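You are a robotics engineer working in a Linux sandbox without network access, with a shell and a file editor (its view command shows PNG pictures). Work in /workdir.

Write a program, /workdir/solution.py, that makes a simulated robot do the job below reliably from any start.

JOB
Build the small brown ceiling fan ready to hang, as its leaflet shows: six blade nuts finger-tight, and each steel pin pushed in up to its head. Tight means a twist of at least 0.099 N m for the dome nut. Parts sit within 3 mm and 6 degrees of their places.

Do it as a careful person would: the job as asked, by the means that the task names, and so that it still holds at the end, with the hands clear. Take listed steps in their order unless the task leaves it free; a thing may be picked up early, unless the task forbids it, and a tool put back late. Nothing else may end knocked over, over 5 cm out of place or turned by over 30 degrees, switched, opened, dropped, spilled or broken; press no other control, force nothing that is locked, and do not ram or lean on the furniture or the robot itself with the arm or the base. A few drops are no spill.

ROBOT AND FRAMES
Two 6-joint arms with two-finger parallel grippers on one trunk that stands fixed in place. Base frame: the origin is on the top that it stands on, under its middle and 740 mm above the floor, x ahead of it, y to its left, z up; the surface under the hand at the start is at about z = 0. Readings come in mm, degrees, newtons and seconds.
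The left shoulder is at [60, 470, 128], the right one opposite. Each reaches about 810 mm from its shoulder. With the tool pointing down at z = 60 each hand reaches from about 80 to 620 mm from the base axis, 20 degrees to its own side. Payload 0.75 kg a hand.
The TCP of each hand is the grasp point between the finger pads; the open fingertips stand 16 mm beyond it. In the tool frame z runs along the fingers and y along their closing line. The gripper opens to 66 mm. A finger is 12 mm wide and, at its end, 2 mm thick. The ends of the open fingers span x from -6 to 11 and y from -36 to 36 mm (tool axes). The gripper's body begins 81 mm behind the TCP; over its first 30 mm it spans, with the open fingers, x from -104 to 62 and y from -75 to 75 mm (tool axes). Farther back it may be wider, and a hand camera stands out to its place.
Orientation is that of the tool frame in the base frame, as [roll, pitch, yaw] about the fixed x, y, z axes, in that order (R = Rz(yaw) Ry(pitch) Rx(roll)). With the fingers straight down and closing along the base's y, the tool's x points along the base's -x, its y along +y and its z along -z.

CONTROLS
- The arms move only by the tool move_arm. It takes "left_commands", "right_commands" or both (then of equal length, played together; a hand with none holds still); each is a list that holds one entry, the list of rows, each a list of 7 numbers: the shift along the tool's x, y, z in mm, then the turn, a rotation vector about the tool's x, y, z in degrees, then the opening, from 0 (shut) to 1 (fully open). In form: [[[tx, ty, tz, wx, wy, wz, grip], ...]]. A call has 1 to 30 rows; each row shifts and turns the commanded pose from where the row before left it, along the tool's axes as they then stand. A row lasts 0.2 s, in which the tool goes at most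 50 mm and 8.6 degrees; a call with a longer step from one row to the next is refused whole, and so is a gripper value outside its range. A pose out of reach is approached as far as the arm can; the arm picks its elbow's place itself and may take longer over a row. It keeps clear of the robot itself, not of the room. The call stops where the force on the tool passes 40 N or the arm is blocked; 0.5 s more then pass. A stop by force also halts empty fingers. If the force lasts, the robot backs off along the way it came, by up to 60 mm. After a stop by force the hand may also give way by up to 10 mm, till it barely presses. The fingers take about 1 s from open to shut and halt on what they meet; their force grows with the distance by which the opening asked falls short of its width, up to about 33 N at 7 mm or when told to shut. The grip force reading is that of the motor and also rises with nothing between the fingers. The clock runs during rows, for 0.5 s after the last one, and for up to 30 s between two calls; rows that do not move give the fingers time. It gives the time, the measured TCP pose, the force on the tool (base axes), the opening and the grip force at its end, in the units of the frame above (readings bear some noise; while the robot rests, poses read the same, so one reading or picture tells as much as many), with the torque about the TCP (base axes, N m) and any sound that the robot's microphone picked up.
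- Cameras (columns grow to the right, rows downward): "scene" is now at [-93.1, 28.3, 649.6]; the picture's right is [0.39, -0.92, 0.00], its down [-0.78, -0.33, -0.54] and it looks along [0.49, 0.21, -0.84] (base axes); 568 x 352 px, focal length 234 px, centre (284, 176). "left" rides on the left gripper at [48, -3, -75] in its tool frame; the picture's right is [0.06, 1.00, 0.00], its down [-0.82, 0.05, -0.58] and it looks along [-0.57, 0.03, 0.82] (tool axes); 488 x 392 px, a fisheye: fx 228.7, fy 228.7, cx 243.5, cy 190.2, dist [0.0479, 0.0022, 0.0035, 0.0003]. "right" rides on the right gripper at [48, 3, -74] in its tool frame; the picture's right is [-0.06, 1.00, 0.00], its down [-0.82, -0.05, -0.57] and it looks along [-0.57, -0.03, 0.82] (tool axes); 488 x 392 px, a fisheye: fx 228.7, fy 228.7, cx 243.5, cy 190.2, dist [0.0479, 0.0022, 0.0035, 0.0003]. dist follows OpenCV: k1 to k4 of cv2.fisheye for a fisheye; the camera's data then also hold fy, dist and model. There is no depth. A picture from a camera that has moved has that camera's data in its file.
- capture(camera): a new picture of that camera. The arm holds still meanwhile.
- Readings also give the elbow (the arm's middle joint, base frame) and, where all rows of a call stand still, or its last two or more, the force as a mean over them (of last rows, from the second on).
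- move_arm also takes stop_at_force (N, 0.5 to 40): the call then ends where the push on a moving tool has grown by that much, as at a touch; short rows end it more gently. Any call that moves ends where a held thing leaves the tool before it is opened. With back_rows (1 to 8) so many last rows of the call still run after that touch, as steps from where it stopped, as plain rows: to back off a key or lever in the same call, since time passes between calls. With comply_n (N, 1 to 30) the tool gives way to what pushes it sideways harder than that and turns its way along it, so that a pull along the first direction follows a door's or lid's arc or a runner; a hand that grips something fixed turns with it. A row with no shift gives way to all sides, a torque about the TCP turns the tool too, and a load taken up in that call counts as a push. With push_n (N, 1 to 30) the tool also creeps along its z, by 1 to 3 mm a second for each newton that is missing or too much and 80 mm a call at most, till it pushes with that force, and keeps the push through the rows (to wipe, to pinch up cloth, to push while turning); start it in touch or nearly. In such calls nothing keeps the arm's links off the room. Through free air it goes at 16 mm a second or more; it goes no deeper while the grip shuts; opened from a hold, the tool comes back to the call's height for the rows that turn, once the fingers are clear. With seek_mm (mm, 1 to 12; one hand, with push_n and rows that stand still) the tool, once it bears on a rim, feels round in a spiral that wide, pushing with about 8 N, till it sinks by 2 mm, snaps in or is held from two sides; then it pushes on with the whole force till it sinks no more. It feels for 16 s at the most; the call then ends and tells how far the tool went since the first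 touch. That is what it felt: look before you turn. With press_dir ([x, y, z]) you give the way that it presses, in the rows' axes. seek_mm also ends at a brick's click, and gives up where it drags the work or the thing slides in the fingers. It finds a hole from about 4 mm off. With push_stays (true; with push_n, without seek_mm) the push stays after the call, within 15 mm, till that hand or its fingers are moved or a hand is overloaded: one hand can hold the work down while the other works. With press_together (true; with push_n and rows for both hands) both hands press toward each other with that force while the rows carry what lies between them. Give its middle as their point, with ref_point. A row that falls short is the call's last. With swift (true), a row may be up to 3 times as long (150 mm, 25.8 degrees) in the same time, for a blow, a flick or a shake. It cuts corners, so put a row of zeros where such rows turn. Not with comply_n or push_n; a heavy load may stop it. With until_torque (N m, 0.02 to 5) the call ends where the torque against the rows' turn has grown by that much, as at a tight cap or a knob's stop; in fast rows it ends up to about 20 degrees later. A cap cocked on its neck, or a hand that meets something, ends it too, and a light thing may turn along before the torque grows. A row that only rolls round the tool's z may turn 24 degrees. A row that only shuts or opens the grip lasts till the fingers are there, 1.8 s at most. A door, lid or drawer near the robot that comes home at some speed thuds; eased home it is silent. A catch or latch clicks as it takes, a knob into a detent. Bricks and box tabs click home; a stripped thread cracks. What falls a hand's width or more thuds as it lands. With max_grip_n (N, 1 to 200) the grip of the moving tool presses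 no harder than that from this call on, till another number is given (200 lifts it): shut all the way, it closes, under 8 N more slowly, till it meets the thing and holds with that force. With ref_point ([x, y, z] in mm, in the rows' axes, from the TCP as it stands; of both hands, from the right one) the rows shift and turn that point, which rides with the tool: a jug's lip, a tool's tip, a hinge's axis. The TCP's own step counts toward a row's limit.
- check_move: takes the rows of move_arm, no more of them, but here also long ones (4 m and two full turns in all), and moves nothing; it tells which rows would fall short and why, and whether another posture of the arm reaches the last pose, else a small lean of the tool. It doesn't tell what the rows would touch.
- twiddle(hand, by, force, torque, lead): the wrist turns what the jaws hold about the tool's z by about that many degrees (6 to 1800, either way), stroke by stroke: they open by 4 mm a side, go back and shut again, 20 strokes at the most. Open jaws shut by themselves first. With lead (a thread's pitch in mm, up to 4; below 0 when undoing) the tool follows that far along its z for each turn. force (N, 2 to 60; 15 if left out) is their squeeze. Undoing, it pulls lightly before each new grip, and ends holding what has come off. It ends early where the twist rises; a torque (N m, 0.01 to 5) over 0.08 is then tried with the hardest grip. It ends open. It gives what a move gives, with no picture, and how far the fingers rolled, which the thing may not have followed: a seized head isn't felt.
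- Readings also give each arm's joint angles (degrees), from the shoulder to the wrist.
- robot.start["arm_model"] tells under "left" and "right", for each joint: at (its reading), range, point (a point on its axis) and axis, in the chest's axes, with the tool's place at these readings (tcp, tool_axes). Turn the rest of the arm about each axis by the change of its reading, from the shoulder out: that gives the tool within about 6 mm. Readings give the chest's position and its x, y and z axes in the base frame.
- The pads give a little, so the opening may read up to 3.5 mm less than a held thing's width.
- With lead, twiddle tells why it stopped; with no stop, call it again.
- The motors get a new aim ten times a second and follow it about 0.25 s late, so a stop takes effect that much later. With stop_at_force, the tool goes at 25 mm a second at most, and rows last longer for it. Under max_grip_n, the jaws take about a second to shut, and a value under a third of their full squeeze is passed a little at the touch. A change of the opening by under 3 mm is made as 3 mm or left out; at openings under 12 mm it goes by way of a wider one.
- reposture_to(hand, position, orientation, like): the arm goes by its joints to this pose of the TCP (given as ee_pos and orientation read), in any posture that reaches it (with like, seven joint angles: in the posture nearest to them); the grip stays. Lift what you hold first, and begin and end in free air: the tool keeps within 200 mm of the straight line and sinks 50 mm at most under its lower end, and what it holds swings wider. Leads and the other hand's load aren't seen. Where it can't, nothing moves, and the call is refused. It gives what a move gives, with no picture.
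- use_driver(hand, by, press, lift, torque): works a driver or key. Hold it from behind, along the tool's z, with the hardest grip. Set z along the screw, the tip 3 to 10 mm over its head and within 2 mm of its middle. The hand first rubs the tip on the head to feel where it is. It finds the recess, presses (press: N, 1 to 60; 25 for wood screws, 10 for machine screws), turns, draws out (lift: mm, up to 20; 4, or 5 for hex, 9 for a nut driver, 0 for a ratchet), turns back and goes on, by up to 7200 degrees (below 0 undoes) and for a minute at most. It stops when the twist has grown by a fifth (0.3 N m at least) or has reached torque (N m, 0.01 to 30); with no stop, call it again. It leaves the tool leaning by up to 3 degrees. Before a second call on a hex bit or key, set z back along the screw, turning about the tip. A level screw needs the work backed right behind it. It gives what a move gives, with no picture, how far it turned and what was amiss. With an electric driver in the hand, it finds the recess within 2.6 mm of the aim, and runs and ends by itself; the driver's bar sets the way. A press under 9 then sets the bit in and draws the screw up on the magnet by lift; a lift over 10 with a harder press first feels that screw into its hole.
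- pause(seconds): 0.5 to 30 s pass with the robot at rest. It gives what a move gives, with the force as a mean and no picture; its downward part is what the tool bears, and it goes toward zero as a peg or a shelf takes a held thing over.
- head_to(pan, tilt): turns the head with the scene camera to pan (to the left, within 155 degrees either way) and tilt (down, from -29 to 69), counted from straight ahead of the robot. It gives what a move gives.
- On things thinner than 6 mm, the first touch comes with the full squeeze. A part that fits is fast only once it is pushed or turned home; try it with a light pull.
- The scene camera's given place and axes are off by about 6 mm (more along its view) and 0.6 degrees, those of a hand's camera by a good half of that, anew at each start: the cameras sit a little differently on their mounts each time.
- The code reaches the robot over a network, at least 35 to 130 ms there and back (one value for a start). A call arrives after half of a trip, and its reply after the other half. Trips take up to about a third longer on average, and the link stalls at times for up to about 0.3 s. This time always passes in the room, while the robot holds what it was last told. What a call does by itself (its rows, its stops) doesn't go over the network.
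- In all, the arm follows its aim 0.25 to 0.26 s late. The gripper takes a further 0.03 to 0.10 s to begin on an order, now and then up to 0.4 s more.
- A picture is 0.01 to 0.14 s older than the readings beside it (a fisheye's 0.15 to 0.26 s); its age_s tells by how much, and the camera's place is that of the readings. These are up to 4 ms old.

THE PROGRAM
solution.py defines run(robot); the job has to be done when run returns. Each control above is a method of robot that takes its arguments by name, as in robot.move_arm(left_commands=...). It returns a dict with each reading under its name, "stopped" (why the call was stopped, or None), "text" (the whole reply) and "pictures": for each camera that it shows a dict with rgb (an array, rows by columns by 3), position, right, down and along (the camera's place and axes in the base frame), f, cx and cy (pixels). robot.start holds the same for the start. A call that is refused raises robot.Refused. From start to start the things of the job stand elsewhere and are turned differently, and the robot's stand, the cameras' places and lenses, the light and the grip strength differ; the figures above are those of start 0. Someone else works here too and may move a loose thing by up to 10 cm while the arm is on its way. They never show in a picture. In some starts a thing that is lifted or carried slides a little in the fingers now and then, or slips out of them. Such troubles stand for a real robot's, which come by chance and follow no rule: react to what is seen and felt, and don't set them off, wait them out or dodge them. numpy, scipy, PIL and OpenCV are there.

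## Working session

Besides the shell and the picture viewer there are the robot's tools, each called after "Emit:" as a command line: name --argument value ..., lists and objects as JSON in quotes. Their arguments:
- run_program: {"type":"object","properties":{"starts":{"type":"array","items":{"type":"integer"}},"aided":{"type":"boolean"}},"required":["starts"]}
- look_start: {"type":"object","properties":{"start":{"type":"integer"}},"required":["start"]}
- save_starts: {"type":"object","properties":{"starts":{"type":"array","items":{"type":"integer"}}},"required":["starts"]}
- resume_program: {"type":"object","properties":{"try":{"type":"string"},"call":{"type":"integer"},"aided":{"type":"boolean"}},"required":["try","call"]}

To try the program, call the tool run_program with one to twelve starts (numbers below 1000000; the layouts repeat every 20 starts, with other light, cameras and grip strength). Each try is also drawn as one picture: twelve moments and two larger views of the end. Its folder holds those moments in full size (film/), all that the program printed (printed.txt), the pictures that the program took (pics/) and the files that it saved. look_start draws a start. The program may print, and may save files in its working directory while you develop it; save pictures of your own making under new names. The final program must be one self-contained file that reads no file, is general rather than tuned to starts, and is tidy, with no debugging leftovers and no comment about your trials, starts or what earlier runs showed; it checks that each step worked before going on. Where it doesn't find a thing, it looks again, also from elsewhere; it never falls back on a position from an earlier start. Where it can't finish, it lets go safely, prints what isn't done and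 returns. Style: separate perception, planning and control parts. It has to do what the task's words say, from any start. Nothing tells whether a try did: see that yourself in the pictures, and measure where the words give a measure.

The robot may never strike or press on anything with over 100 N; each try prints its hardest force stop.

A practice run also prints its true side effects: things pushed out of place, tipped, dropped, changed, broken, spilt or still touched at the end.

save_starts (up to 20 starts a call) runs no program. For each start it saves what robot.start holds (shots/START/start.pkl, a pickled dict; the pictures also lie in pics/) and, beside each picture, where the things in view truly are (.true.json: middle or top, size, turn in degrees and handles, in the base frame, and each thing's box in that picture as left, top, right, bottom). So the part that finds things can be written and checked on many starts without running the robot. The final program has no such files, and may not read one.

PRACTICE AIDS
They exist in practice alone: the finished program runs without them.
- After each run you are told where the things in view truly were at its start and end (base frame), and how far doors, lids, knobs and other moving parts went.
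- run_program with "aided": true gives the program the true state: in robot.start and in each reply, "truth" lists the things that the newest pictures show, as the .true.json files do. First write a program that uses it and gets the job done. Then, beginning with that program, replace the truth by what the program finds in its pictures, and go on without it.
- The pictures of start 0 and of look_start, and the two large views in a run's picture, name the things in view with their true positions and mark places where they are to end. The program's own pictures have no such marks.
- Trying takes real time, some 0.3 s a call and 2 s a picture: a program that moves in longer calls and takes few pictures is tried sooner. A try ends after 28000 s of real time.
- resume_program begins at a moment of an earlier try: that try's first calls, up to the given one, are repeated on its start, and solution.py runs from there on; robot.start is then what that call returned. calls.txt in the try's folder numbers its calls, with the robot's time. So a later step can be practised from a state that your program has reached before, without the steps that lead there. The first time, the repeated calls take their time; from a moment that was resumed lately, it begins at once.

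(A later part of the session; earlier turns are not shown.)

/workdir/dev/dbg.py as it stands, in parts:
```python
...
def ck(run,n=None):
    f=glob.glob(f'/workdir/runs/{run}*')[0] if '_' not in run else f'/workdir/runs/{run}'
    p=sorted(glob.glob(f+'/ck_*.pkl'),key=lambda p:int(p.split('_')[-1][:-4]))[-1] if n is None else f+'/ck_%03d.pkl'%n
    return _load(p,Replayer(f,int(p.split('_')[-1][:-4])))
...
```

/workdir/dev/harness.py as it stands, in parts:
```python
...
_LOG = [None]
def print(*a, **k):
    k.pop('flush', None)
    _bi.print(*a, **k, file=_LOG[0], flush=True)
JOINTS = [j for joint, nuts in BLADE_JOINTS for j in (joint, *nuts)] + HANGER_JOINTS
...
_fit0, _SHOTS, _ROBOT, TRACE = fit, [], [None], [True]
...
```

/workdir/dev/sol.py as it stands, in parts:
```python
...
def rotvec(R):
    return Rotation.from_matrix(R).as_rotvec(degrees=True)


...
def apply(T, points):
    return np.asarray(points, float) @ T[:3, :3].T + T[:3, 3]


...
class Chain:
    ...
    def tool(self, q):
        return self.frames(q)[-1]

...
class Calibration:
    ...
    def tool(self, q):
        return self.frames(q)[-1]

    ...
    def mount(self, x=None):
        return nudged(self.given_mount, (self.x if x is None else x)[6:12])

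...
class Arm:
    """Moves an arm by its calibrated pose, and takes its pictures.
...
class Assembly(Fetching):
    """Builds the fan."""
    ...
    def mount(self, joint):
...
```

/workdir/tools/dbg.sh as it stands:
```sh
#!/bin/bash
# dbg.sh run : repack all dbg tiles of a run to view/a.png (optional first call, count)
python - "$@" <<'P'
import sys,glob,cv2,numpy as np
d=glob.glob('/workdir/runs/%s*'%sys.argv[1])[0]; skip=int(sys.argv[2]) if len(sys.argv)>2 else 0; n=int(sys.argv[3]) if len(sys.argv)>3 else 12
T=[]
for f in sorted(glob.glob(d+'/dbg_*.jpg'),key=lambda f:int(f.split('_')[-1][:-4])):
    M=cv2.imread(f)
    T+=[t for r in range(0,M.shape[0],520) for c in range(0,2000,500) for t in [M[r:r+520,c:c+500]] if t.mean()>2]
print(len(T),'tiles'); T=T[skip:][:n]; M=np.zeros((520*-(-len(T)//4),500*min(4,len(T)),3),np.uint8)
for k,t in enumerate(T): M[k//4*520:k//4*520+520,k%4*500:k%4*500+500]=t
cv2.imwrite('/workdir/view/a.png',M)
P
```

```bash
cd /workdir; export OPENBLAS_NUM_THREADS=1; cat > dev/t_pin.py <<'E'
exec(open('/workdir/dev/dbg.py').read())
import builtins
run,n,ji=sys.argv[1],int(sys.argv[2]),int(sys.argv[3])
job=ck(run,n); _ROBOT[0]=job.robot; _LOG[0]=open('/dev/null','w'); arm=job.left
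G=[None]
p0=Assembly.poise
def poise(arm,goal,way,point,within=0.5):
    G[0]=goal,point; builtins.print('poise'); p0(arm,goal,way,point,within)
Assembly.poise=staticmethod(poise)
s0=Arm.send
def send(self,aims,*a,**k):
    q0=self.q.copy(); r=s0(self,aims,*a,**k)
    if G[0] and self.hold:
        T=self.tool@self.hold.T; g,p=G[0]; d=apply(T,p)-apply(g,p)
        builtins.print(job.robot.n,'tip',d,'ang',rotvec(T[:3,:3]@g[:3,:3].T),'dq',self.q-q0,'lag',self.aim-self.q)
    return r
Arm.send=send
try: job.mount(JOINTS[ji])
except Exception as e: builtins.print(e)
E
python dev/t_pin.py 026_start1 74 10 | head -50; python dev/t_pin.py 026_start3 76 10 | head -40
```

```text
poise
89 tip [ 0.73 49.42 -1.46] ang [-0.01  0.22  0.21] dq [-0.02  0.92 -1.58 -0.65  2.35  0.73] lag [-0.38  0.24 -0.7  -0.02  0.26 -0.05]
90 tip [ 0.48 42.82  0.9 ] ang [ 0.07  0.19 -0.07] dq [-1.02  0.34 -0.99  0.08  0.02 -1.02] lag [-0.25  0.28 -0.21 -0.08 -0.57  0.02]
91 tip [-0.03 43.95  0.29] ang [ 0.27  0.2  -0.17] dq [ 0.05 -0.05  0.08  0.22  0.09  0.01] lag [-0.05 -0.29 -0.08 -0.13 -0.09 -0.4 ]
92 tip [ 0.5  44.22  0.64] ang [0.24 0.38 0.12] dq [ 0.11 -0.02 -0.   -0.09  0.05 -0.22] lag [-0.11 -0.33  0.    0.09 -0.45  0.22]
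93 tip [ 0.8  41.86  0.26] ang [ 0.31 -0.1   0.06] dq [-0.44  0.   -0.07  0.1  -0.57 -0.1 ] lag [-0.12 -0.34  0.07 -0.1  -0.23  0.1 ]
94 tip [ 1.62 30.97 -0.02] ang [ 0.23 -0.29  0.13] dq [-1.52  0.79 -0.98 -0.29 -0.97 -1.13] lag [-0.34  0.25 -0.44 -0.09 -0.06 -0.4 ]
96 tip [ 2.22 31.27 -0.02] ang [ 0.23 -0.28  0.23] dq [ 0.04 -0.07  0.04  0.03 -0.12 -0.04] lag [-0.04 -0.28 -0.04 -0.03  0.12  0.04]
97 tip [ 4.71 52.36  0.26] ang [ 0.34 -0.42  0.43] dq [ 3.14 -1.26  1.5   0.64  1.49  2.28] lag [ 0.03 -1.01  0.64 -0.02  0.21  0.31]
98 tip [-30.6   72.49   4.86] ang [ -2.97   5.7  -10.01] dq [ 2.86  2.11  0.   -0.86 11.42  9.08] lag [-0.18  0.18 -0.   -0.25  0.23  0.17]
99 tip [ 1.8  52.94 -4.18] ang [ 0.17 -0.91  1.64] dq [ -3.    -3.13   2.29   0.19 -13.58  -8.77] lag [-0.25 -0.73  0.27  0.26 -0.3  -0.72]
poise
101 tip [ 0.82 46.91  2.29] ang [-0.19  0.11  0.22] dq [-0.98 -0.08 -1.38  0.63  0.63 -2.89] lag [-0.07 -0.26 -0.24  0.34  0.06  0.24]
102 tip [ 0.27 42.29 -1.43] ang [ 0.15 -0.07  0.  ] dq [-0.89  0.54 -0.16  0.18 -0.82 -0.33] lag [-0.07  0.28 -0.59 -0.18  0.07 -0.16]
103 tip [ 0.22 41.46 -1.  ] ang [0.18 0.4  0.52] dq [-0.08 -0.   -0.02 -0.16  0.03 -0.7 ] lag [ 0.08 -0.33  0.02 -0.47 -0.03  0.35]
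104 tip [ 1.23 41.65 -0.41] ang [-0.16 -0.02  0.26] dq [ 0.17  0.02 -0.03 -0.19 -0.08  0.73] lag [-0.12 -0.35  0.03 -0.23  0.08  0.29]
105 tip [ 5.71 38.59 -3.17] ang [ 0.15 -0.03  0.61] dq [-0.31  0.94 -0.85  0.18 -0.46 -0.6 ] lag [-1.54  0.1  -0.55 -0.53 -0.57 -0.93]
107 tip [ 6.19 38.39 -3.26] ang [ 0.15 -0.02  0.81] dq [ 0.   -0.06  0.09 -0.02 -0.17 -0.08] lag [-0.   -0.29 -0.09  0.02  0.17  0.08]
108 tip [ 6.95 50.37 -2.83] ang [-0.05  0.03  0.91] dq [ 1.9  -0.75  1.02  0.02  0.9   1.6 ] lag [ 0.24 -1.04  0.47  0.38  0.27  0.16]
109 tip [ 2.16 50.84 -3.97] ang [-0.77 -0.32 -0.13] dq [ 0.08 -0.31  1.03 -0.66 -0.15  1.92] lag [ 0.23 -1.12  0.58  0.15 -0.16 -0.02]
poise
111 tip [ 0.04 47.72 -0.65] ang [-0.15  0.2  -0.1 ] dq [-1.05  0.5  -1.74  1.53  1.41 -3.03] lag [-0.15  0.15 -0.49  0.37  0.15 -0.36]
112 tip [ 1.28 41.82 -0.97] ang [-0.15  0.16  0.05] dq [-0.8   0.53 -0.64 -0.14 -0.51 -0.75] lag [-0.24  0.01 -0.37  0.14 -0.14 -0.34]
113 tip [ 0.99 40.61 -0.26] ang [-0.5  -0.17 -0.27] dq [-0.09 -0.02  0.02 -0.25 -0.14  0.54] lag [ 0.09 -0.32 -0.02 -0.15  0.14  0.13]
114 tip [ 5.19 38.58 -3.69] ang [ 0.2  -0.12 -0.03] dq [-0.32  0.96 -0.97  0.61 -0.25 -0.85] lag [-1.36  0.01 -0.36 -0.94 -0.67 -0.55]
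116 tip [ 5.39 38.58 -3.69] ang [ 0.2  -0.12 -0.03] dq [ 0.   -0.1   0.08  0.04 -0.08 -0.03] lag [-0.   -0.25 -0.08 -0.04  0.08  0.03]
117 tip [ 6.21 49.46 -3.78] ang [ 0.01 -0.15  0.13] dq [ 1.69 -0.71  1.06  0.    0.6   1.49] lag [ 0.39 -1.09  0.44  0.41  0.51  0.25]
118 tip [ 2.77 51.81 -3.67] ang [-0.8  -0.41  1.61] dq [ 0.39 -1.58  2.5  -1.22 -1.57  0.48] lag [ 0.27 -1.16  0.65 -0.31 -0.19  0.37]
120 tip [ 7.18 51.46 -2.3 ] ang [ -0.07   0.47 -10.33] dq [ -1.28   6.91 -11.12   6.14   9.71   0.3 ] lag [-0.14  0.1  -0.28  0.3  -0.01  0.17]
poise
122 tip [ 1.92 47.33  1.  ] ang [ 0.11 -0.24 -0.05] dq [-0.49 -2.47  2.55 -1.44 -1.3  -0.37] lag [-0.02 -0.97  0.72 -0.35 -0.23  0.11]
123 tip [-0.99 41.83 -0.76] ang [ 0.01  0.15 -0.13] dq [-0.81  0.32  0.09 -0.42 -0.44 -0.41] lag [-0.03  0.27 -0.63 -0.08 -0.14 -0.2 ]
124 tip [-0.1  41.92 -0.76] ang [-0.28  0.23  0.24] dq [ 0.21 -0.02  0.2  -0.36 -0.2   0.13] lag [-0.01 -0.35 -0.2  -0.04  0.2   0.14]
125 tip [-0.21 42.1  -2.17] ang [-0.18  0.24  0.45] dq [-0.02 -0.02  0.27  0.01 -0.3  -0.08] lag [ 0.02 -0.35 -0.79 -0.01  0.3   0.08]
126 tip [ 0.11 41.87 -1.13] ang [-0.28  0.33  0.49] dq [ 0.05  0.01 -0.15 -0.11  0.17 -0.06] lag [-0.05 -0.38 -0.62  0.11 -0.1   0.06]
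127 tip [ 1.48 41.59  0.04] ang [-0.47 -0.13  0.34] dq [ 0.03 -0.04 -0.22  0.03 -0.08  0.27] lag [-0.03 -0.33 -0.33 -0.03  0.08  0.19]
128 tip [ 5.18 38.03 -0.7 ] ang [-0.26 -0.62  0.33] dq [-0.43  0.62 -0.96  0.31 -0.34 -0.43] lag [-1.29  0.42 -0.54 -0.71 -0.48 -1.07]
130 tip [ 5.63 38.44 -0.81] ang [-0.15 -0.71  0.38] dq [ 0.02 -0.1   0.04  0.13 -0.08 -0.05] lag [-0.02 -0.27 -0.04 -0.13  0.08  0.05]
131 tip [ 7.8  51.01  0.15] ang [-0.33 -1.16  0.49] dq [ 1.83 -0.94  1.07  0.29  0.47  1.67] lag [ 0.15 -0.92  0.54  0.18  0.46  0.05]
132 tip [  3.64  88.44 -15.42] ang [ 7.72 -7.23  6.22] dq [ 0.12 -8.04  8.36  8.67 -7.19 -6.36] lag [-0.12 -1.18  1.05  0.62 -0.29 -0.42]
133 tip [ 5.13 54.37 -9.27] ang [ 0.58 -0.63 11.  ] dq [ -0.15   3.15  -0.17 -10.58  -0.88  -0.12] lag [-0.21  0.42 -0.91 -0.43  0.1   0.25]
135 tip [12.03 51.04 -6.01] ang [ 0.23 -0.07 -0.48] dq [ -0.13   7.16 -10.44   3.06   9.44   5.91] lag [-0.18  0.32 -0.38  0.04  0.3   0.39]
poise
137 tip [ 2.18 47.77  0.4 ] ang [-0.23 -0.06 -0.13] dq [-0.8  -2.07  2.03 -0.7  -0.61 -0.63] lag [-0.27 -1.15  0.62  0.   -0.29 -0.43]
138 tip [-0.11 42.59 -0.11] ang [-0.03 -0.09 -0.08] dq [-0.93  0.02 -0.03 -0.01 -0.53 -0.84] lag [-0.16  0.4  -0.63  0.01 -0.09 -0.3 ]
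139 tip [ 1.36 42.24 -0.52] ang [ 0.08 -0.24  0.32] dq [-0.02  0.   -0.02  0.06 -0.33 -0.32] lag [ 0.02 -0.37  0.02 -0.06 -0.03 -0.02]
140 tip [ 0.69 42.39 -0.27] ang [-0.02 -0.35 -0.03] dq [-0.01 -0.03  0.01  0.02  0.1   0.34] lag [ 0.01 -0.34 -0.01 -0.32 -0.1   0.22]
141 tip [-1.43 34.99 -1.18] ang [ 0.06 -0.05 -0.48] dq [-1.11  0.7  -0.73 -0.14 -0.08 -0.7 ] lag [-0.69  0.41 -0.87 -0.27 -0.76 -0.9 ]
143 tip [-1.72 34.83 -1.23] ang [-0.03 -0.15 -0.73] dq [-0.02 -0.05  0.05  0.07 -0.08  0.21] lag [ 0.02 -0.32 -0.05 -0.07  0.08 -0.21]
144 tip [-1.2  51.95 -0.51] ang [-0.12 -0.1  -0.41] dq [ 2.41 -1.36  1.78  0.3   0.85  1.87] lag [ 0.09 -0.81  0.25  0.3   0.26  0.32]
poise
88 tip [ 0.24 46.46 -1.26] ang [ 0.12  0.06 -0.08] dq [-0.56  0.5  -1.31 -0.1   0.75 -1.28] lag [ 0.13 -0.02 -0.2  -0.19  0.34  0.03]
89 tip [-0.3  40.76 -1.22] ang [ 0.14  0.42 -0.2 ] dq [-0.83  0.55 -0.67 -0.13 -0.05 -0.79] lag [ 0.05 -0.18 -0.04 -0.18 -0.43  0.08]
90 tip [ 0.44 40.37  0.17] ang [-0.33  0.23 -0.34] dq [ 0.17  0.02 -0.07 -0.39  0.06  0.57] lag [-0.13 -0.35  0.07 -0.09 -0.06  0.29]
91 tip [-0.3  40.42 -0.11] ang [-0.26 -0.1  -0.82] dq [-0.11 -0.03 -0.    0.2  -0.01  0.38] lag [ 0.11 -0.3   0.   -0.21  0.01 -0.11]
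92 tip [ 0.02 40.31 -0.09] ang [-0.14  0.27 -0.34] dq [-0.01  0.01 -0.02 -0.02  0.02 -0.63] lag [ 0.01 -0.34  0.02  0.02 -0.02 -0.16]
93 tip [ 4.24 37.84 -3.91] ang [ 0.62  0.53 -0.2 ] dq [-0.38  1.18 -1.16  0.65 -0.1  -0.95] lag [-1.28 -0.23 -0.12 -0.97 -0.84 -0.42]
95 tip [ 4.44 37.84 -3.91] ang [ 0.62  0.53 -0.2 ] dq [-0.13  0.12 -0.16  0.1  -0.14 -0.05] lag [ 0.13 -0.46  0.16 -0.1   0.14  0.05]
96 tip [ 4.57 50.39 -5.74] ang [ 0.8   0.71 -0.11] dq [ 1.82 -0.62  1.13  0.34  0.79  1.41] lag [ 0.43 -1.22  0.44  0.11  0.42  0.44]
97 tip [ 0.51 51.16 -7.3 ] ang [-0.04 -0.08 -0.01] dq [ 0.1  -0.99  2.   -1.   -1.39  1.62] lag [ 0.25 -1.58  0.67 -0.22 -0.32  0.19]
99 tip [ 1.39 52.22 -3.87] ang [ 0.68  0.23 -4.22] dq [-1.13  2.2  -4.96  4.33  4.09 -3.14] lag [-0.02  0.34 -0.47  0.16  0.18 -0.01]
101 tip [ 2.98 51.98 -4.88] ang [-0.34  0.43 -8.23] dq [ 0.46  2.52 -2.5  -0.3   2.52  3.63] lag [ 0.08  0.33 -0.59 -0.11  0.24  0.09]
poise
103 tip [-0.32 49.   -0.49] ang [-0.16 -0.1  -0.24] dq [-1.04 -2.01  1.47 -0.09 -1.22 -1.92] lag [-0.3  -0.88  0.12  0.09 -0.17 -0.67]
104 tip [-1.01 40.73  0.43] ang [ 0.03 -0.05 -0.25] dq [-1.29  0.42 -0.85 -0.01 -0.35 -1.36] lag [ 0.14  0.26 -0.28  0.01 -0.2  -0.04]
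105 tip [-0.33 40.38  0.6 ] ang [0.1  0.14 0.15] dq [-0.    0.03 -0.07 -0.04 -0.03 -0.45] lag [ 0.   -0.38  0.07  0.04 -0.4  -0.  ]
106 tip [ 1.04 40.46  0.05] ang [0.4 0.1 0.7] dq [-0.04 -0.04 -0.01  0.21 -0.3  -0.63] lag [ 0.04 -0.31  0.01 -0.11  0.3   0.26]
107 tip [ 0.74 40.31  0.55] ang [ 0.07 -0.39 -0.04] dq [ 0.01  0.01 -0.06 -0.06  0.03  0.95] lag [-0.01 -0.37  0.06  0.06 -0.03  0.16]
108 tip [ 1.11 40.83  0.49] ang [ 0.26 -0.36  0.06] dq [ 0.02 -0.   -0.08  0.19  0.06 -0.24] lag [-0.02 -0.35  0.08 -0.09  0.31 -0.18]
109 tip [ 3.35 29.3   0.6 ] ang [ 0.18 -0.61  0.01] dq [-1.47  1.07 -1.49 -0.18 -0.69 -1.19] lag [-0.18 -0.06  0.07 -0.15 -0.13 -0.25]
111 tip [ 1.48  0.4  -0.79] ang [ 0.88 -0.03 -0.56] dq [-4.25  2.89 -3.93  0.26 -0.83 -4.06] lag [-0.24 -0.05 -0.06 -0.85 -1.06 -0.01]
113 tip [ 1.38  0.4  -0.79] ang [ 0.88 -0.03 -0.56] dq [-0.16  0.09 -0.1   0.09 -0.13 -0.08] lag [ 0.16 -0.47  0.1  -0.09  0.13  0.08]
```

```bash
cd /workdir; sed -n '/mount trim ring#12/,$p' runs/026_start3/log.txt | cut -c1-170 | grep -v "see_fan s0.00\|see_fan+far s0.00" | sed -n '1,400p' | grep -v "^> advance\|^> driven\|^> align"
```

```text
> mount trim ring#12  @143
> take left trim ring(378,254,5) lean44/h-150  @143
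   #148 see_loose s0.98 n108 c0.00  moved(tool axes) [-0.6   0.08  0.66  0.15  0.45 -0.15]
   settle 1 calls -> 0.54
   #155 see_held s0.98 n68 c0.00  moved(tool axes) [ 0.05 -0.42  0.08  0.46  0.87 -0.9 ]
   @155 held tool [381.4  256.49  64.23] width 34.7 gripF 33.1 F [0.4, -0.9, -3.1] Tq [-0.03, -0.1, 0.06] lag [-0.1  -1.06 -0.43 -0.02 -0.05 -0.22]
     hold [ 0.63 -0.41 -1.77  0.46  1.11 -0.91]
     truth trim ring [377.0, 256.0, 51.0] yaw -91.0 tilt 0
> insert left trim ring#12 rod(335,148,204)   @155
   #159 see_held s1.00 n67 c0.00  moved(tool axes) [ 0.05  0.01 -0.   -0.1   0.13 -0.11]
   #159 see_host s0.90 n182 c0.52  moved(tool axes) [ 1.68 -0.39 -4.56  3.55 -1.32  3.54]
   #161 see_held s1.00 n70 c0.00  moved(tool axes) [-0.02 -0.02  0.01  0.   -0.05 -0.14]
   #161 see_host s0.98 n178 c0.66  moved(tool axes) [ 2.23  0.03 -5.35  3.15 -1.63  3.17]
   settle 2 calls -> 0.61
< advance 127.91
   @166  tool [338.86 153.15 312.3 ] width 34.7 gripF 33.5 F [5.4, -3.9, 3.1] Tq [0.03, 0.1, -0.1] lag [ 0.04 -0.92  0.17 -0.1  -0.17  0.11]
   #167 see_held s0.90 n63 c0.00  moved(tool axes) [ 0.09  0.06 -0.13 -0.09  0.31  0.06]
< advance -0.92
   @168  tool [338.07 153.71 183.43] width 34.7 gripF 33.2 F [1.0, 0.3, 4.5] Tq [0.11, 0.05, -0.11] lag [ 0.04  0.47  0.23 -0.05  0.01 -0.02]
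   #169 see_held s0.97 n65 c0.00  moved(tool axes) [-0.09  0.    0.02 -0.05 -0.37 -0.02]
> inspect trim ring#12  @172
   #173 see_fan s0.75 n145 c0.28  moved(tool axes) [ 0.64 -0.42 -1.36 -0.18 -0.01 -0.07]
   #173 see_fan+far s0.75 n143 c0.27  moved(tool axes) [ 0.74 -0.39 -1.5  -0.14 -0.05 -0.04]
   #173 see_host s0.95 n258 c0.53  moved(tool axes) [ 1.12  0.83  0.16  1.09 -0.12  0.72]
   #173 inspect s0.84 n77 c0.00  moved(tool axes) [-1.26 -0.29 -1.5  -0.09  0.07  0.09]
< inspect [-0.04  0.37  1.9  -0.01 -0.15  0.  ]
     truth trim ring [336.0, 151.0, 170.0] yaw -68.0 tilt 0
== done trim ring#12  call 173  t 298  cpu 23  wall {'move_arm': 244, 'capture': 79}
> mount cup canopy#13  @173
> take left cup canopy(298,395,27) lean55/h-120  @173
   #175 see_loose s0.74 n539 c0.48  moved(tool axes) [-0.02  0.32  1.16  0.03  0.08 -0.04]
   settle 0 calls -> 0.57
   #181 see_held s0.76 n400 c0.37  moved(tool axes) [ 0.36 -0.65 -1.28  0.96 -1.2  -4.18]
   #181 see_held+far s0.78 n401 c0.35  moved(tool axes) [ 0.51 -0.64 -1.94  1.31 -1.35 -4.17]
   @181 held tool [262.87 419.66 100.33] width 3.1 gripF 33.1 F [0.5, -0.2, -3.4] Tq [0.05, -0.07, 0.12] lag [-0.38 -1.04 -0.3  -0.19  0.   -0.22]
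     hold [ 0.67 -0.75 -1.04  0.94 -1.22 -4.17]
     truth bell canopy [336.0, 150.0, 131.0] yaw -129.0 tilt 0
     truth cup canopy [295.0, 400.0, 68.0] yaw -95.0 tilt 4
> insert left cup canopy#13 rod(336,149,204)   @181
   #185 see_held s0.76 n399 c0.28  moved(tool axes) [ 0.23 -0.11 -0.22  0.1  -0.05 -0.12]
   #185 see_held+far s0.75 n404 c0.27  moved(tool axes) [ 0.15 -0.19 -0.37  0.01 -0.1  -0.31]
   #185 see_host s0.93 n102 c0.27  moved(tool axes) [ 2.61 -1.5  -6.35  4.3  -1.16  3.03]
   #187 see_held s0.77 n401 c0.32  moved(tool axes) [ 0.08 -0.05 -0.19  0.11 -0.03  0.02]
   #187 see_held+far s0.78 n404 c0.31  moved(tool axes) [ 0.19 -0.19 -0.46  0.23 -0.07  0.1 ]
   #187 see_host s0.91 n97 c0.27  moved(tool axes) [ 2.65 -2.24 -6.85  3.96 -1.2   3.31]
   settle 4 calls -> 0.93
< advance 120.69
   @194  tool [295.82 166.39 353.59] width 3.1 gripF 33.2 F [5.0, -1.9, 2.6] Tq [0.02, 0.07, -0.11] lag [ 0.09 -0.67  0.84 -0.1  -0.19  0.42]
   #195 see_held s0.71 n402 c0.29  moved(tool axes) [ 0.05 -0.03 -0.09  0.16 -0.06  0.02]
   #195 see_held+far s0.71 n404 c0.28  moved(tool axes) [ 0.06 -0.09 -0.22  0.2  -0.09  0.01]
< advance -0.37
   @196  tool [294.91 166.31 232.31] width 3.1 gripF 33.0 F [2.1, -0.3, 2.1] Tq [0.08, 0.0, -0.15] lag [ 0.37  0.56  0.64 -0.62  0.17  0.42]
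   #197 see_held s0.71 n371 c0.27  moved(tool axes) [ 0.16 -0.04 -0.07  0.12  0.41  0.08]
   #197 see_held+far s0.70 n371 c0.18  moved(tool axes) [-0.05 -0.05 -1.28  0.04  0.12 -0.64]
> inspect cup canopy#13  @200
   #201 see_fan s0.93 n36 c0.86  moved(tool axes) [-0.24 -0.39  0.15  0.05 -0.02  0.04]
   #201 see_host s0.93 n63 c0.36  moved(tool axes) [ 0.26 -0.41 -0.5   0.2  -0.24 -0.16]
   #201 inspect s0.76 n517 c0.28  moved(tool axes) [-1.36  0.66  0.11 -0.04  0.62  0.18]
   #201 inspect+far s0.76 n517 c0.28  moved(tool axes) [-1.36  0.65  0.09 -0.04  0.62  0.17]
< inspect [ 0.7  -0.33  0.94  0.52 -0.38 -0.  ]
     truth bell canopy [336.0, 150.0, 131.0] yaw -128.0 tilt 0
     truth cup canopy [336.0, 150.0, 203.0] yaw -88.0 tilt 0
== done cup canopy#13  call 201  t 342  cpu 25  wall {'move_arm': 289, 'capture': 88}
> mount shackle#14  @201
> take left shackle(385,416,30) lean24/h14  @201
   #204 see_loose s0.62 n256 c0.41  moved(tool axes) [ 0.69 -0.32 -0.76  0.19 -0.23 -0.06]
   settle 0 calls -> 0.58
   #210 see_held s0.70 n280 c0.26  moved(tool axes) [-0.75  0.2   0.76  0.06  0.27 -0.21]
   #210 see_held+far s0.70 n278 c0.25  moved(tool axes) [-0.8   0.21  0.83  0.08  0.3  -0.16]
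   @210 held tool [383.46 416.81 103.03] width 27.3 gripF 33.0 F [1.4, 0.6, -4.8] Tq [-0.01, -0.13, -0.02] lag [ 0.09 -0.68 -0.37 -0.15  0.09  0.09]
     hold [-0.8   0.2  -0.1   0.06  0.14 -0.21]
     truth shackle [383.0, 419.0, 74.0] yaw -74.0 tilt 0
> insert left shackle#14 rod(336,149,204)   @210
   #213 see_held s0.80 n279 c-0.03  moved(tool axes) [-0.01  0.01  0.33 -0.07 -0.02 -0.01]
   #213 see_fan s0.98 n51 c0.99  moved(tool axes) [ 0.47 -0.52 -0.37  0.01  0.02 -0.09]
   #213 see_host s0.93 n105 c0.16  moved(tool axes) [ 1.6  -1.11 -1.79  0.06 -0.43  0.1 ]
   settle 4 calls -> 3.48
< advance 27.38
   @220  tool [335.43 144.48 359.91] width 27.3 gripF 33.3 F [2.5, -6.1, 5.2] Tq [0.11, 0.07, 0.08] lag [ 0.   -1.29  2.08 -0.15 -0.23 -0.06]
   #221 see_held s0.80 n281 c-0.03  moved(tool axes) [-0.06 -0.01  0.07 -0.02  0.09 -0.06]
   #221 see_held+far s0.80 n273 c-0.04  moved(tool axes) [-0.07  0.01  0.09 -0.06  0.11 -0.07]
< advance 50.54
   @223  tool [337.01 142.06 382.96] width 27.3 gripF 32.7 F [-2.5, 5.0, -5.3] Tq [-0.14, -0.05, -0.07] lag [0.   0.04 1.   0.14 0.31 0.13]
   #225 see_held s0.78 n278 c-0.03  moved(tool axes) [-0.03  0.03  0.14  0.06 -0.03  0.  ]
   #225 see_held+far s0.79 n277 c-0.04  moved(tool axes) [-0.07  0.04  0.27  0.23 -0.04  0.03]
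   #225 see_fan s0.99 n44 c1.00  moved(tool axes) [ 0.82 -0.45 -0.37  0.04  0.05 -0.  ]
   #225 see_host s0.92 n110 c0.20  moved(tool axes) [ 1.61 -1.38 -1.67 -0.01 -0.4   0.14]
   #227 see_held s0.79 n278 c-0.06  moved(tool axes) [ 0.05  0.02 -0.01  0.   -0.14 -0.01]
   #227 see_held+far s0.79 n277 c-0.06  moved(tool axes) [ 0.06  0.03 -0.04  0.03 -0.15 -0.02]
   #227 see_fan s0.99 n49 c0.99  moved(tool axes) [ 0.45 -0.49 -0.2   0.06  0.03 -0.  ]
   #227 see_host s0.92 n106 c0.16  moved(tool axes) [ 1.41 -1.3  -1.23  0.06 -0.22  0.26]
   #229 see_held s0.82 n277 c-0.03  moved(tool axes) [-0.03  0.01  0.1  -0.06  0.03 -0.03]
   #229 see_fan s0.98 n67 c0.98  moved(tool axes) [ 0.52 -0.72 -0.32  0.07  0.03  0.02]
   #229 see_host s0.94 n100 c0.07  moved(tool axes) [ 0.59 -0.42 -1.04  0.8  -0.17  1.73]
   settle 4 calls -> 1.62
< advance 18.83
   @236  tool [333.89 149.34 351.53] width 27.3 gripF 33.3 F [3.0, -5.2, 3.8] Tq [0.13, 0.02, 0.04] lag [ 0.03 -1.03  0.23 -0.31 -0.25 -0.19]
   #237 see_held s0.82 n277 c-0.01  moved(tool axes) [ 0.   -0.04 -0.07 -0.03  0.1  -0.  ]
< advance -1.26
   @238  tool [333.76 149.67 331.38] width 27.3 gripF 33.1 F [3.0, -5.2, 3.8] Tq [0.08, 0.05, 0.06] lag [-0.03 -0.77  0.33 -0.12  0.07  0.04]
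   #239 see_held s0.84 n279 c-0.01  moved(tool axes) [-0.01  0.01 -0.21 -0.05  0.11 -0.09]
> inspect shackle#14  @242
   #245 see_fan s0.80 n45 c0.21  moved(tool axes) [-0.03  0.35  0.07  0.04  0.01  0.06]
   #245 see_host s0.91 n66 c0.15  moved(tool axes) [ 1.14  1.11 -0.65  0.45 -0.18  0.31]
   #245 inspect s0.86 n355 c0.50  moved(tool axes) [ 0.05  0.75 -0.11  0.42 -0.22  0.57]
< inspect [ 0.13 -0.14  0.27 -0.23 -0.07 -0.7 ]
     truth shackle [336.0, 150.0, 303.0] yaw -93.0 tilt 0
== done shackle#14  call 245  t 409  cpu 26  wall {'move_arm': 344, 'capture': 101}
> mount pin#15  @245
> take left pin(482,407,14) lean29/h-88  @245
   #247 see_loose s0.86 n107 c0.58  moved(tool axes) [ 0.22  0.73 -0.61  1.37 -0.22  2.21]
   settle 1 calls -> 0.39
   #254 see_held s0.87 n80 c0.61  moved(tool axes) [-0.43  0.4  -0.48 -0.13  0.17 -0.39]
   @254 held tool [481.53 432.28  71.01] width 11.3 gripF 32.7 F [0.4, 0.3, -3.1] Tq [-0.04, -0.13, 0.08] lag [-0.13 -1.07 -0.45  0.22  0.03 -0.29]
     hold [-1.02  0.38 -1.14 -0.13  0.64 -0.4 ]
     truth steel pin [336.0, 150.0, 124.0] yaw -4.0 tilt 90
     truth steel pin [480.0, 409.0, 57.0] yaw 143.0 tilt 90
> insert left pin#15 shackle(335,148,302)   @254
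   #256 see_held s0.95 n77 c0.71  moved(tool axes) [ 0.25 -0.07 -0.38 -0.14  0.27  0.09]
   #256 see_fan s0.84 n403 c0.70  moved(tool axes) [ 0.13  0.17 -0.43  0.09 -0.05  0.11]
   #256 see_host s0.85 n239 c0.07  moved(tool axes) [ 0.24  2.42 -0.47  0.08  0.24  1.6 ]
   settle 3 calls -> 0.60
< advance 28.28
   @262  tool [338.51 200.98 299.9 ] width 11.3 gripF 32.5 F [-2.1, 2.8, -2.1] Tq [0.05, 0.14, -0.07] lag [-0.09  0.03 -0.33  0.31  0.18 -0.27]
   #263 driven_off s0.88 n192 c0.00  moved(tool axes) [ 1.81 -2.35 -0.53 -1.15 -0.5  -1.59]
< driven_off -1.73
< advance -2.18
   @264  tool [336.54 170.62 299.96] width 11.3 gripF 33.3 F [-3.2, 2.5, -2.9] Tq [0.07, 0.12, -0.07] lag [-0.24  0.36 -0.59  0.31 -0.07 -0.23]
   #265 driven_off s0.87 n189 c0.08  moved(tool axes) [-2.86 -1.88  1.86 -1.98  0.41 -2.6 ]
< driven_off 3.22
> inspect pin#15  @268
   #271 see_fan s0.96 n66 c0.85  moved(tool axes) [ 0.21  0.1   0.04 -0.14  0.04 -0.13]
   #271 see_host s0.83 n204 c0.08  moved(tool axes) [ 0.8   0.55  0.56  0.81 -0.3   0.95]
   #271 inspect s0.84 n54 c-0.11  moved(tool axes) [ 0.11  2.19  0.08  0.77  0.12 -1.95]
< inspect [-0.33 -0.53 -1.06 -1.92  0.84  0.  ]
> reseat pin#15 [-0.33 -0.53 -1.06 -1.92  0.84  0.  ]  @271
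trouble: the pin cannot be reached to set it right
> withdraw left  @271
> mount pin#15  @273
> inspect pin#15  @273
   #275 see_fan s0.94 n60 c0.86  moved(tool axes) [-0.03  0.04  0.07  0.19  0.    0.18]
   #275 see_host s0.85 n188 c0.08  moved(tool axes) [ 1.   -0.31  0.3   0.27 -0.49  0.6 ]
   #275 inspect s0.89 n52 c0.02  moved(tool axes) [-0.09  1.03 -0.05 -0.01 -0.02  0.42]
< inspect [ 0.03  0.14 -1.06  0.3  -0.29  0.01]
> reseat pin#15 [ 0.03  0.14 -1.06  0.3  -0.29  0.01]  @275
trouble: the pin cannot be reached to set it right
> withdraw left  @275
> mount pin#15  @277
> inspect pin#15  @277
   #279 see_fan s0.94 n70 c0.87  moved(tool axes) [ 0.23  0.16 -0.35 -0.11 -0.   -0.08]
   #279 see_host s0.84 n185 c0.08  moved(tool axes) [ 0.52  0.23  0.64  0.67 -0.09  1.1 ]
   #279 inspect s0.77 n53 c-0.09  moved(tool axes) [ 0.2   0.89  0.16  0.02  0.06 -1.84]
   #279 inspect+far s0.77 n53 c-0.08  moved(tool axes) [ 0.19  0.88  0.16  0.01  0.06 -1.85]
< inspect [-0.3  -0.46 -0.9  -1.3   1.3   0.03]
     truth steel pin [336.0, 150.0, 124.0] yaw -4.0 tilt 90
     truth steel pin [336.0, 151.0, 286.0] yaw 176.0 tilt 90
== done pin#15  call 279  t 457  cpu 28  wall {'move_arm': 378, 'capture': 110}
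> mount reel#16  @279
> take left reel(431,332,23) lean25/h89  @279
   #283 see_loose s0.95 n243 c0.92  moved(tool axes) [-0.22 -0.5  -0.62 -0.26 -0.34  0.51]
   settle 4 calls -> 1.83
   #293 see_held s0.97 n259 c0.80  moved(tool axes) [ 2.09  0.74  0.19 -0.08  0.09 -0.32]
   @293 held tool [432.8  342.13  72.96] width 28.1 gripF 15.6 F [-0.3, 0.1, -3.3] Tq [-0.04, -0.14, 0.07] lag [-0.19 -1.1  -0.26 -0.02  0.08 -0.29]
     hold [ 2.01  0.72 -1.88 -0.08  0.08 -0.32]
     truth rubber reel [431.0, 335.0, 66.0] yaw -174.0 tilt 90
> insert left reel#16 shackle(334,149,302)   @293
   #296 see_held s0.95 n260 c0.93  moved(tool axes) [ 0.07  0.1  -0.1   0.03  0.03 -0.2 ]
   #296 see_fan s0.99 n157 c0.97  moved(tool axes) [ 0.16 -1.22 -0.16 -0.16 -0.01  0.51]
   #296 see_host s0.96 n32 c0.87  moved(tool axes) [ 0.34 -0.32  0.23 -0.58 -0.11  0.03]
   settle 2 calls -> 0.63
< advance 26.72
   @301  tool [336.68 158.48 354.32] width 28.1 gripF 15.4 F [4.4, -2.3, 9.1] Tq [0.07, 0.08, -0.03] lag [-0.04 -0.31  1.02  0.06 -0.02  0.19]
   #302 see_held s0.99 n260 c0.93  moved(tool axes) [-0.04  0.01 -0.07 -0.   -0.12 -0.03]
< advance 43.68
   @304  tool [336.5  158.36 371.22] width 28.1 gripF 15.4 F [-4.0, 2.7, -4.8] Tq [-0.06, -0.11, 0.04] lag [ 0.02  0.09  0.16 -0.1  -0.03 -0.02]
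   #306 see_held s0.98 n256 c0.95  moved(tool axes) [ 0.05 -0.    0.09 -0.01  0.21  0.08]
   #306 see_fan s0.98 n149 c0.94  moved(tool axes) [-0.08  0.16 -0.18  0.23  0.02 -0.5 ]
   #306 see_host s0.95 n46 c0.86  moved(tool axes) [ 0.4   0.29  0.33 -0.71 -0.02  0.26]
   settle 0 calls -> 0.32
< advance 26.63
   @309  tool [334.76 158.88 354.19] width 28.1 gripF 16.2 F [3.5, -2.3, 11.7] Tq [0.15, 0.07, 0.0] lag [-0.04 -0.18  0.83  0.08 -0.03 -0.21]
   #310 see_held s0.95 n259 c0.90  moved(tool axes) [ 0.03  0.04 -0.08 -0.09 -0.27 -0.03]
< advance 40.85
   @312  tool [335.7  159.63 368.38] width 28.1 gripF 15.7 F [-3.5, 3.4, -5.4] Tq [-0.1, -0.08, 0.0] lag [ 0.02  0.08 -0.27 -0.39  0.07 -0.13]
   #314 see_held s0.98 n257 c0.96  moved(tool axes) [-0.05  0.01  0.01 -0.02  0.08  0.04]
   #314 see_fan s0.99 n156 c0.94  moved(tool axes) [ 0.    0.12 -0.1  -0.04  0.    0.03]
   #314 see_host s0.92 n41 c0.85  moved(tool axes) [-0.07  0.34  0.13 -0.44 -0.   -0.43]
   settle 3 calls -> 0.63
< advance 20.69
   @320  tool [335.16 157.34 348.25] width 28.1 gripF 16.2 F [4.9, -3.6, 3.7] Tq [0.03, 0.13, -0.07] lag [ 0.04 -0.7   0.54 -0.18 -0.17  0.41]
   #321 see_held s0.96 n257 c0.83  moved(tool axes) [ 0.05 -0.02  0.01  0.03  0.23  0.03]
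< advance 4.58
   @322  tool [332.64 159.4  332.06] width 28.1 gripF 15.3 F [3.1, -1.8, 2.9] Tq [0.08, 0.15, -0.04] lag [ 0.12 -0.29  0.78  0.02 -0.29  0.28]
   #323 see_held s0.89 n256 c0.18  moved(tool axes) [-0.05 -0.01  0.1   0.02 -0.23  0.02]
> inspect reel#16  @326
   #327 see_fan s0.98 n194 c0.96  moved(tool axes) [ 0.05 -0.33  0.14 -0.09 -0.    0.24]
   #327 see_host s0.95 n193 c0.66  moved(tool axes) [-0.57  0.51  0.43  0.48  0.28 -0.1 ]
   #327 inspect s0.97 n201 c0.83  moved(tool axes) [-0.12  0.12 -2.2   0.    0.25  0.  ]
< inspect [-0.12  2.05 -0.85 -0.25 -0.    0.  ]
> reseat reel#16 [-0.12  2.05 -0.85 -0.25 -0.    0.  ]  @327
trouble: the reel cannot be reached to set it right
> withdraw left  @327
> mount reel#16  @329
> inspect reel#16  @329
   #330 see_fan s0.98 n194 c0.98  moved(tool axes) [-0.18  0.19  0.12 -0.02 -0.02 -0.02]
   #330 see_host s0.89 n151 c0.56  moved(tool axes) [ 1.83  2.05  0.26  1.14 -1.44 -0.29]
   #330 inspect s0.86 n151 c0.93  moved(tool axes) [-2.54 -0.02  0.16 -0.16  1.22  0.32]
< inspect [-0.21 -0.48 -0.32 -1.22 -0.36  0.  ]
     truth rubber reel [336.0, 151.0, 321.0] yaw -1.0 tilt 90
== done reel#16  call 330  t 529  cpu 30  wall {'move_arm': 438, 'capture': 123}
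> mount pin#17  @330
> take left pin(522,407,14) lean29/h-88  @330
   #333 see_loose s0.87 n106 c0.59  moved(tool axes) [-0.35  0.56 -0.35  1.16 -0.05  1.95]
   settle 1 calls -> 0.60
   #340 see_held s0.83 n80 c0.62  moved(tool axes) [ 0.53  0.44 -1.56 -0.7   0.17 -1.61]
   @340 held tool [519.82 432.4   67.99] width 11.3 gripF 32.8 F [0.4, -0.6, -3.9] Tq [0.03, -0.13, 0.03] lag [-0.09 -1.26 -0.55  0.19  0.12 -0.33]
     hold [-0.29  0.37 -1.33 -0.71  0.24 -1.61]
     truth steel pin [336.0, 150.0, 124.0] yaw -4.0 tilt 90
     truth steel pin [336.0, 151.0, 285.0] yaw 177.0 tilt 90
     truth steel pin [518.0, 410.0, 54.0] yaw 9.0 tilt 90
> insert left pin#17 shackle(335,149,302)   @340
   #343 see_held s0.88 n81 c0.14  moved(tool axes) [-0.08 -0.08  0.03  0.05 -0.13  0.09]
   #343 see_fan s0.90 n327 c0.76  moved(tool axes) [-0.02 -0.32 -0.23 -0.11 -0.01 -0.15]
   #343 see_host s0.87 n82 c0.38  moved(tool axes) [ 2.11 -0.65 -0.41 -0.42 -0.85 -0.27]
   settle 4 calls -> 2.17
< advance 31.26
   @350  tool [338.09 205.85 339.61] width 11.3 gripF 33.1 F [-2.7, 3.8, -2.9] Tq [0.0, 0.06, -0.05] lag [-0.32  0.21  0.1   0.05 -0.54 -0.2 ]
   #351 driven_off s0.88 n49 c0.74  moved(tool axes) [-5.88 -0.53  0.14  0.02  2.02 -0.46]
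< driven_off 3.13
< advance -1.87
   @352  tool [335.58 172.69 339.54] width 11.3 gripF 32.7 F [-3.8, 2.4, -4.9] Tq [0.07, 0.09, -0.02] lag [-0.03  0.02  0.08 -0.23 -0.75  0.03]
   #353 driven_off s0.70 n148 c0.38  moved(tool axes) [-9.91 -1.71  2.09 -1.44  4.08 -2.82]
< driven_off 5.51
> inspect pin#17  @356
   #360 see_host s0.85 n231 c0.14  moved(tool axes) [ 1.   -0.8   0.53 -0.04  0.06 -0.01]
   #360 inspect s0.69 n56 c-0.07  moved(tool axes) [-1.61  0.34 -0.31  0.01 -0.    0.08]
   #360 inspect+far s0.64 n41 c-0.04  moved(tool axes) [ -0.57 -10.36  -0.49   0.45   0.1   -2.71]
< inspect [ 0.91  1.36 -0.38  0.05 -0.06  0.  ]
     truth steel pin [336.0, 153.0, 124.0] yaw -5.0 tilt 90
     truth steel pin [336.0, 152.0, 285.0] yaw 176.0 tilt 90
     truth steel pin [336.0, 160.0, 321.0] yaw 167.0 tilt 93
== done pin#17  call 360  t 579  cpu 31  wall {'move_arm': 476, 'capture': 129}
maxrss 279 calls 362 t 584.4 cpu 31 {'move_arm': 479, 'capture': 129}
```

```bash
cd /workdir; tools/dbg.sh 026_start3 59 12
```

```text
71 tiles
```

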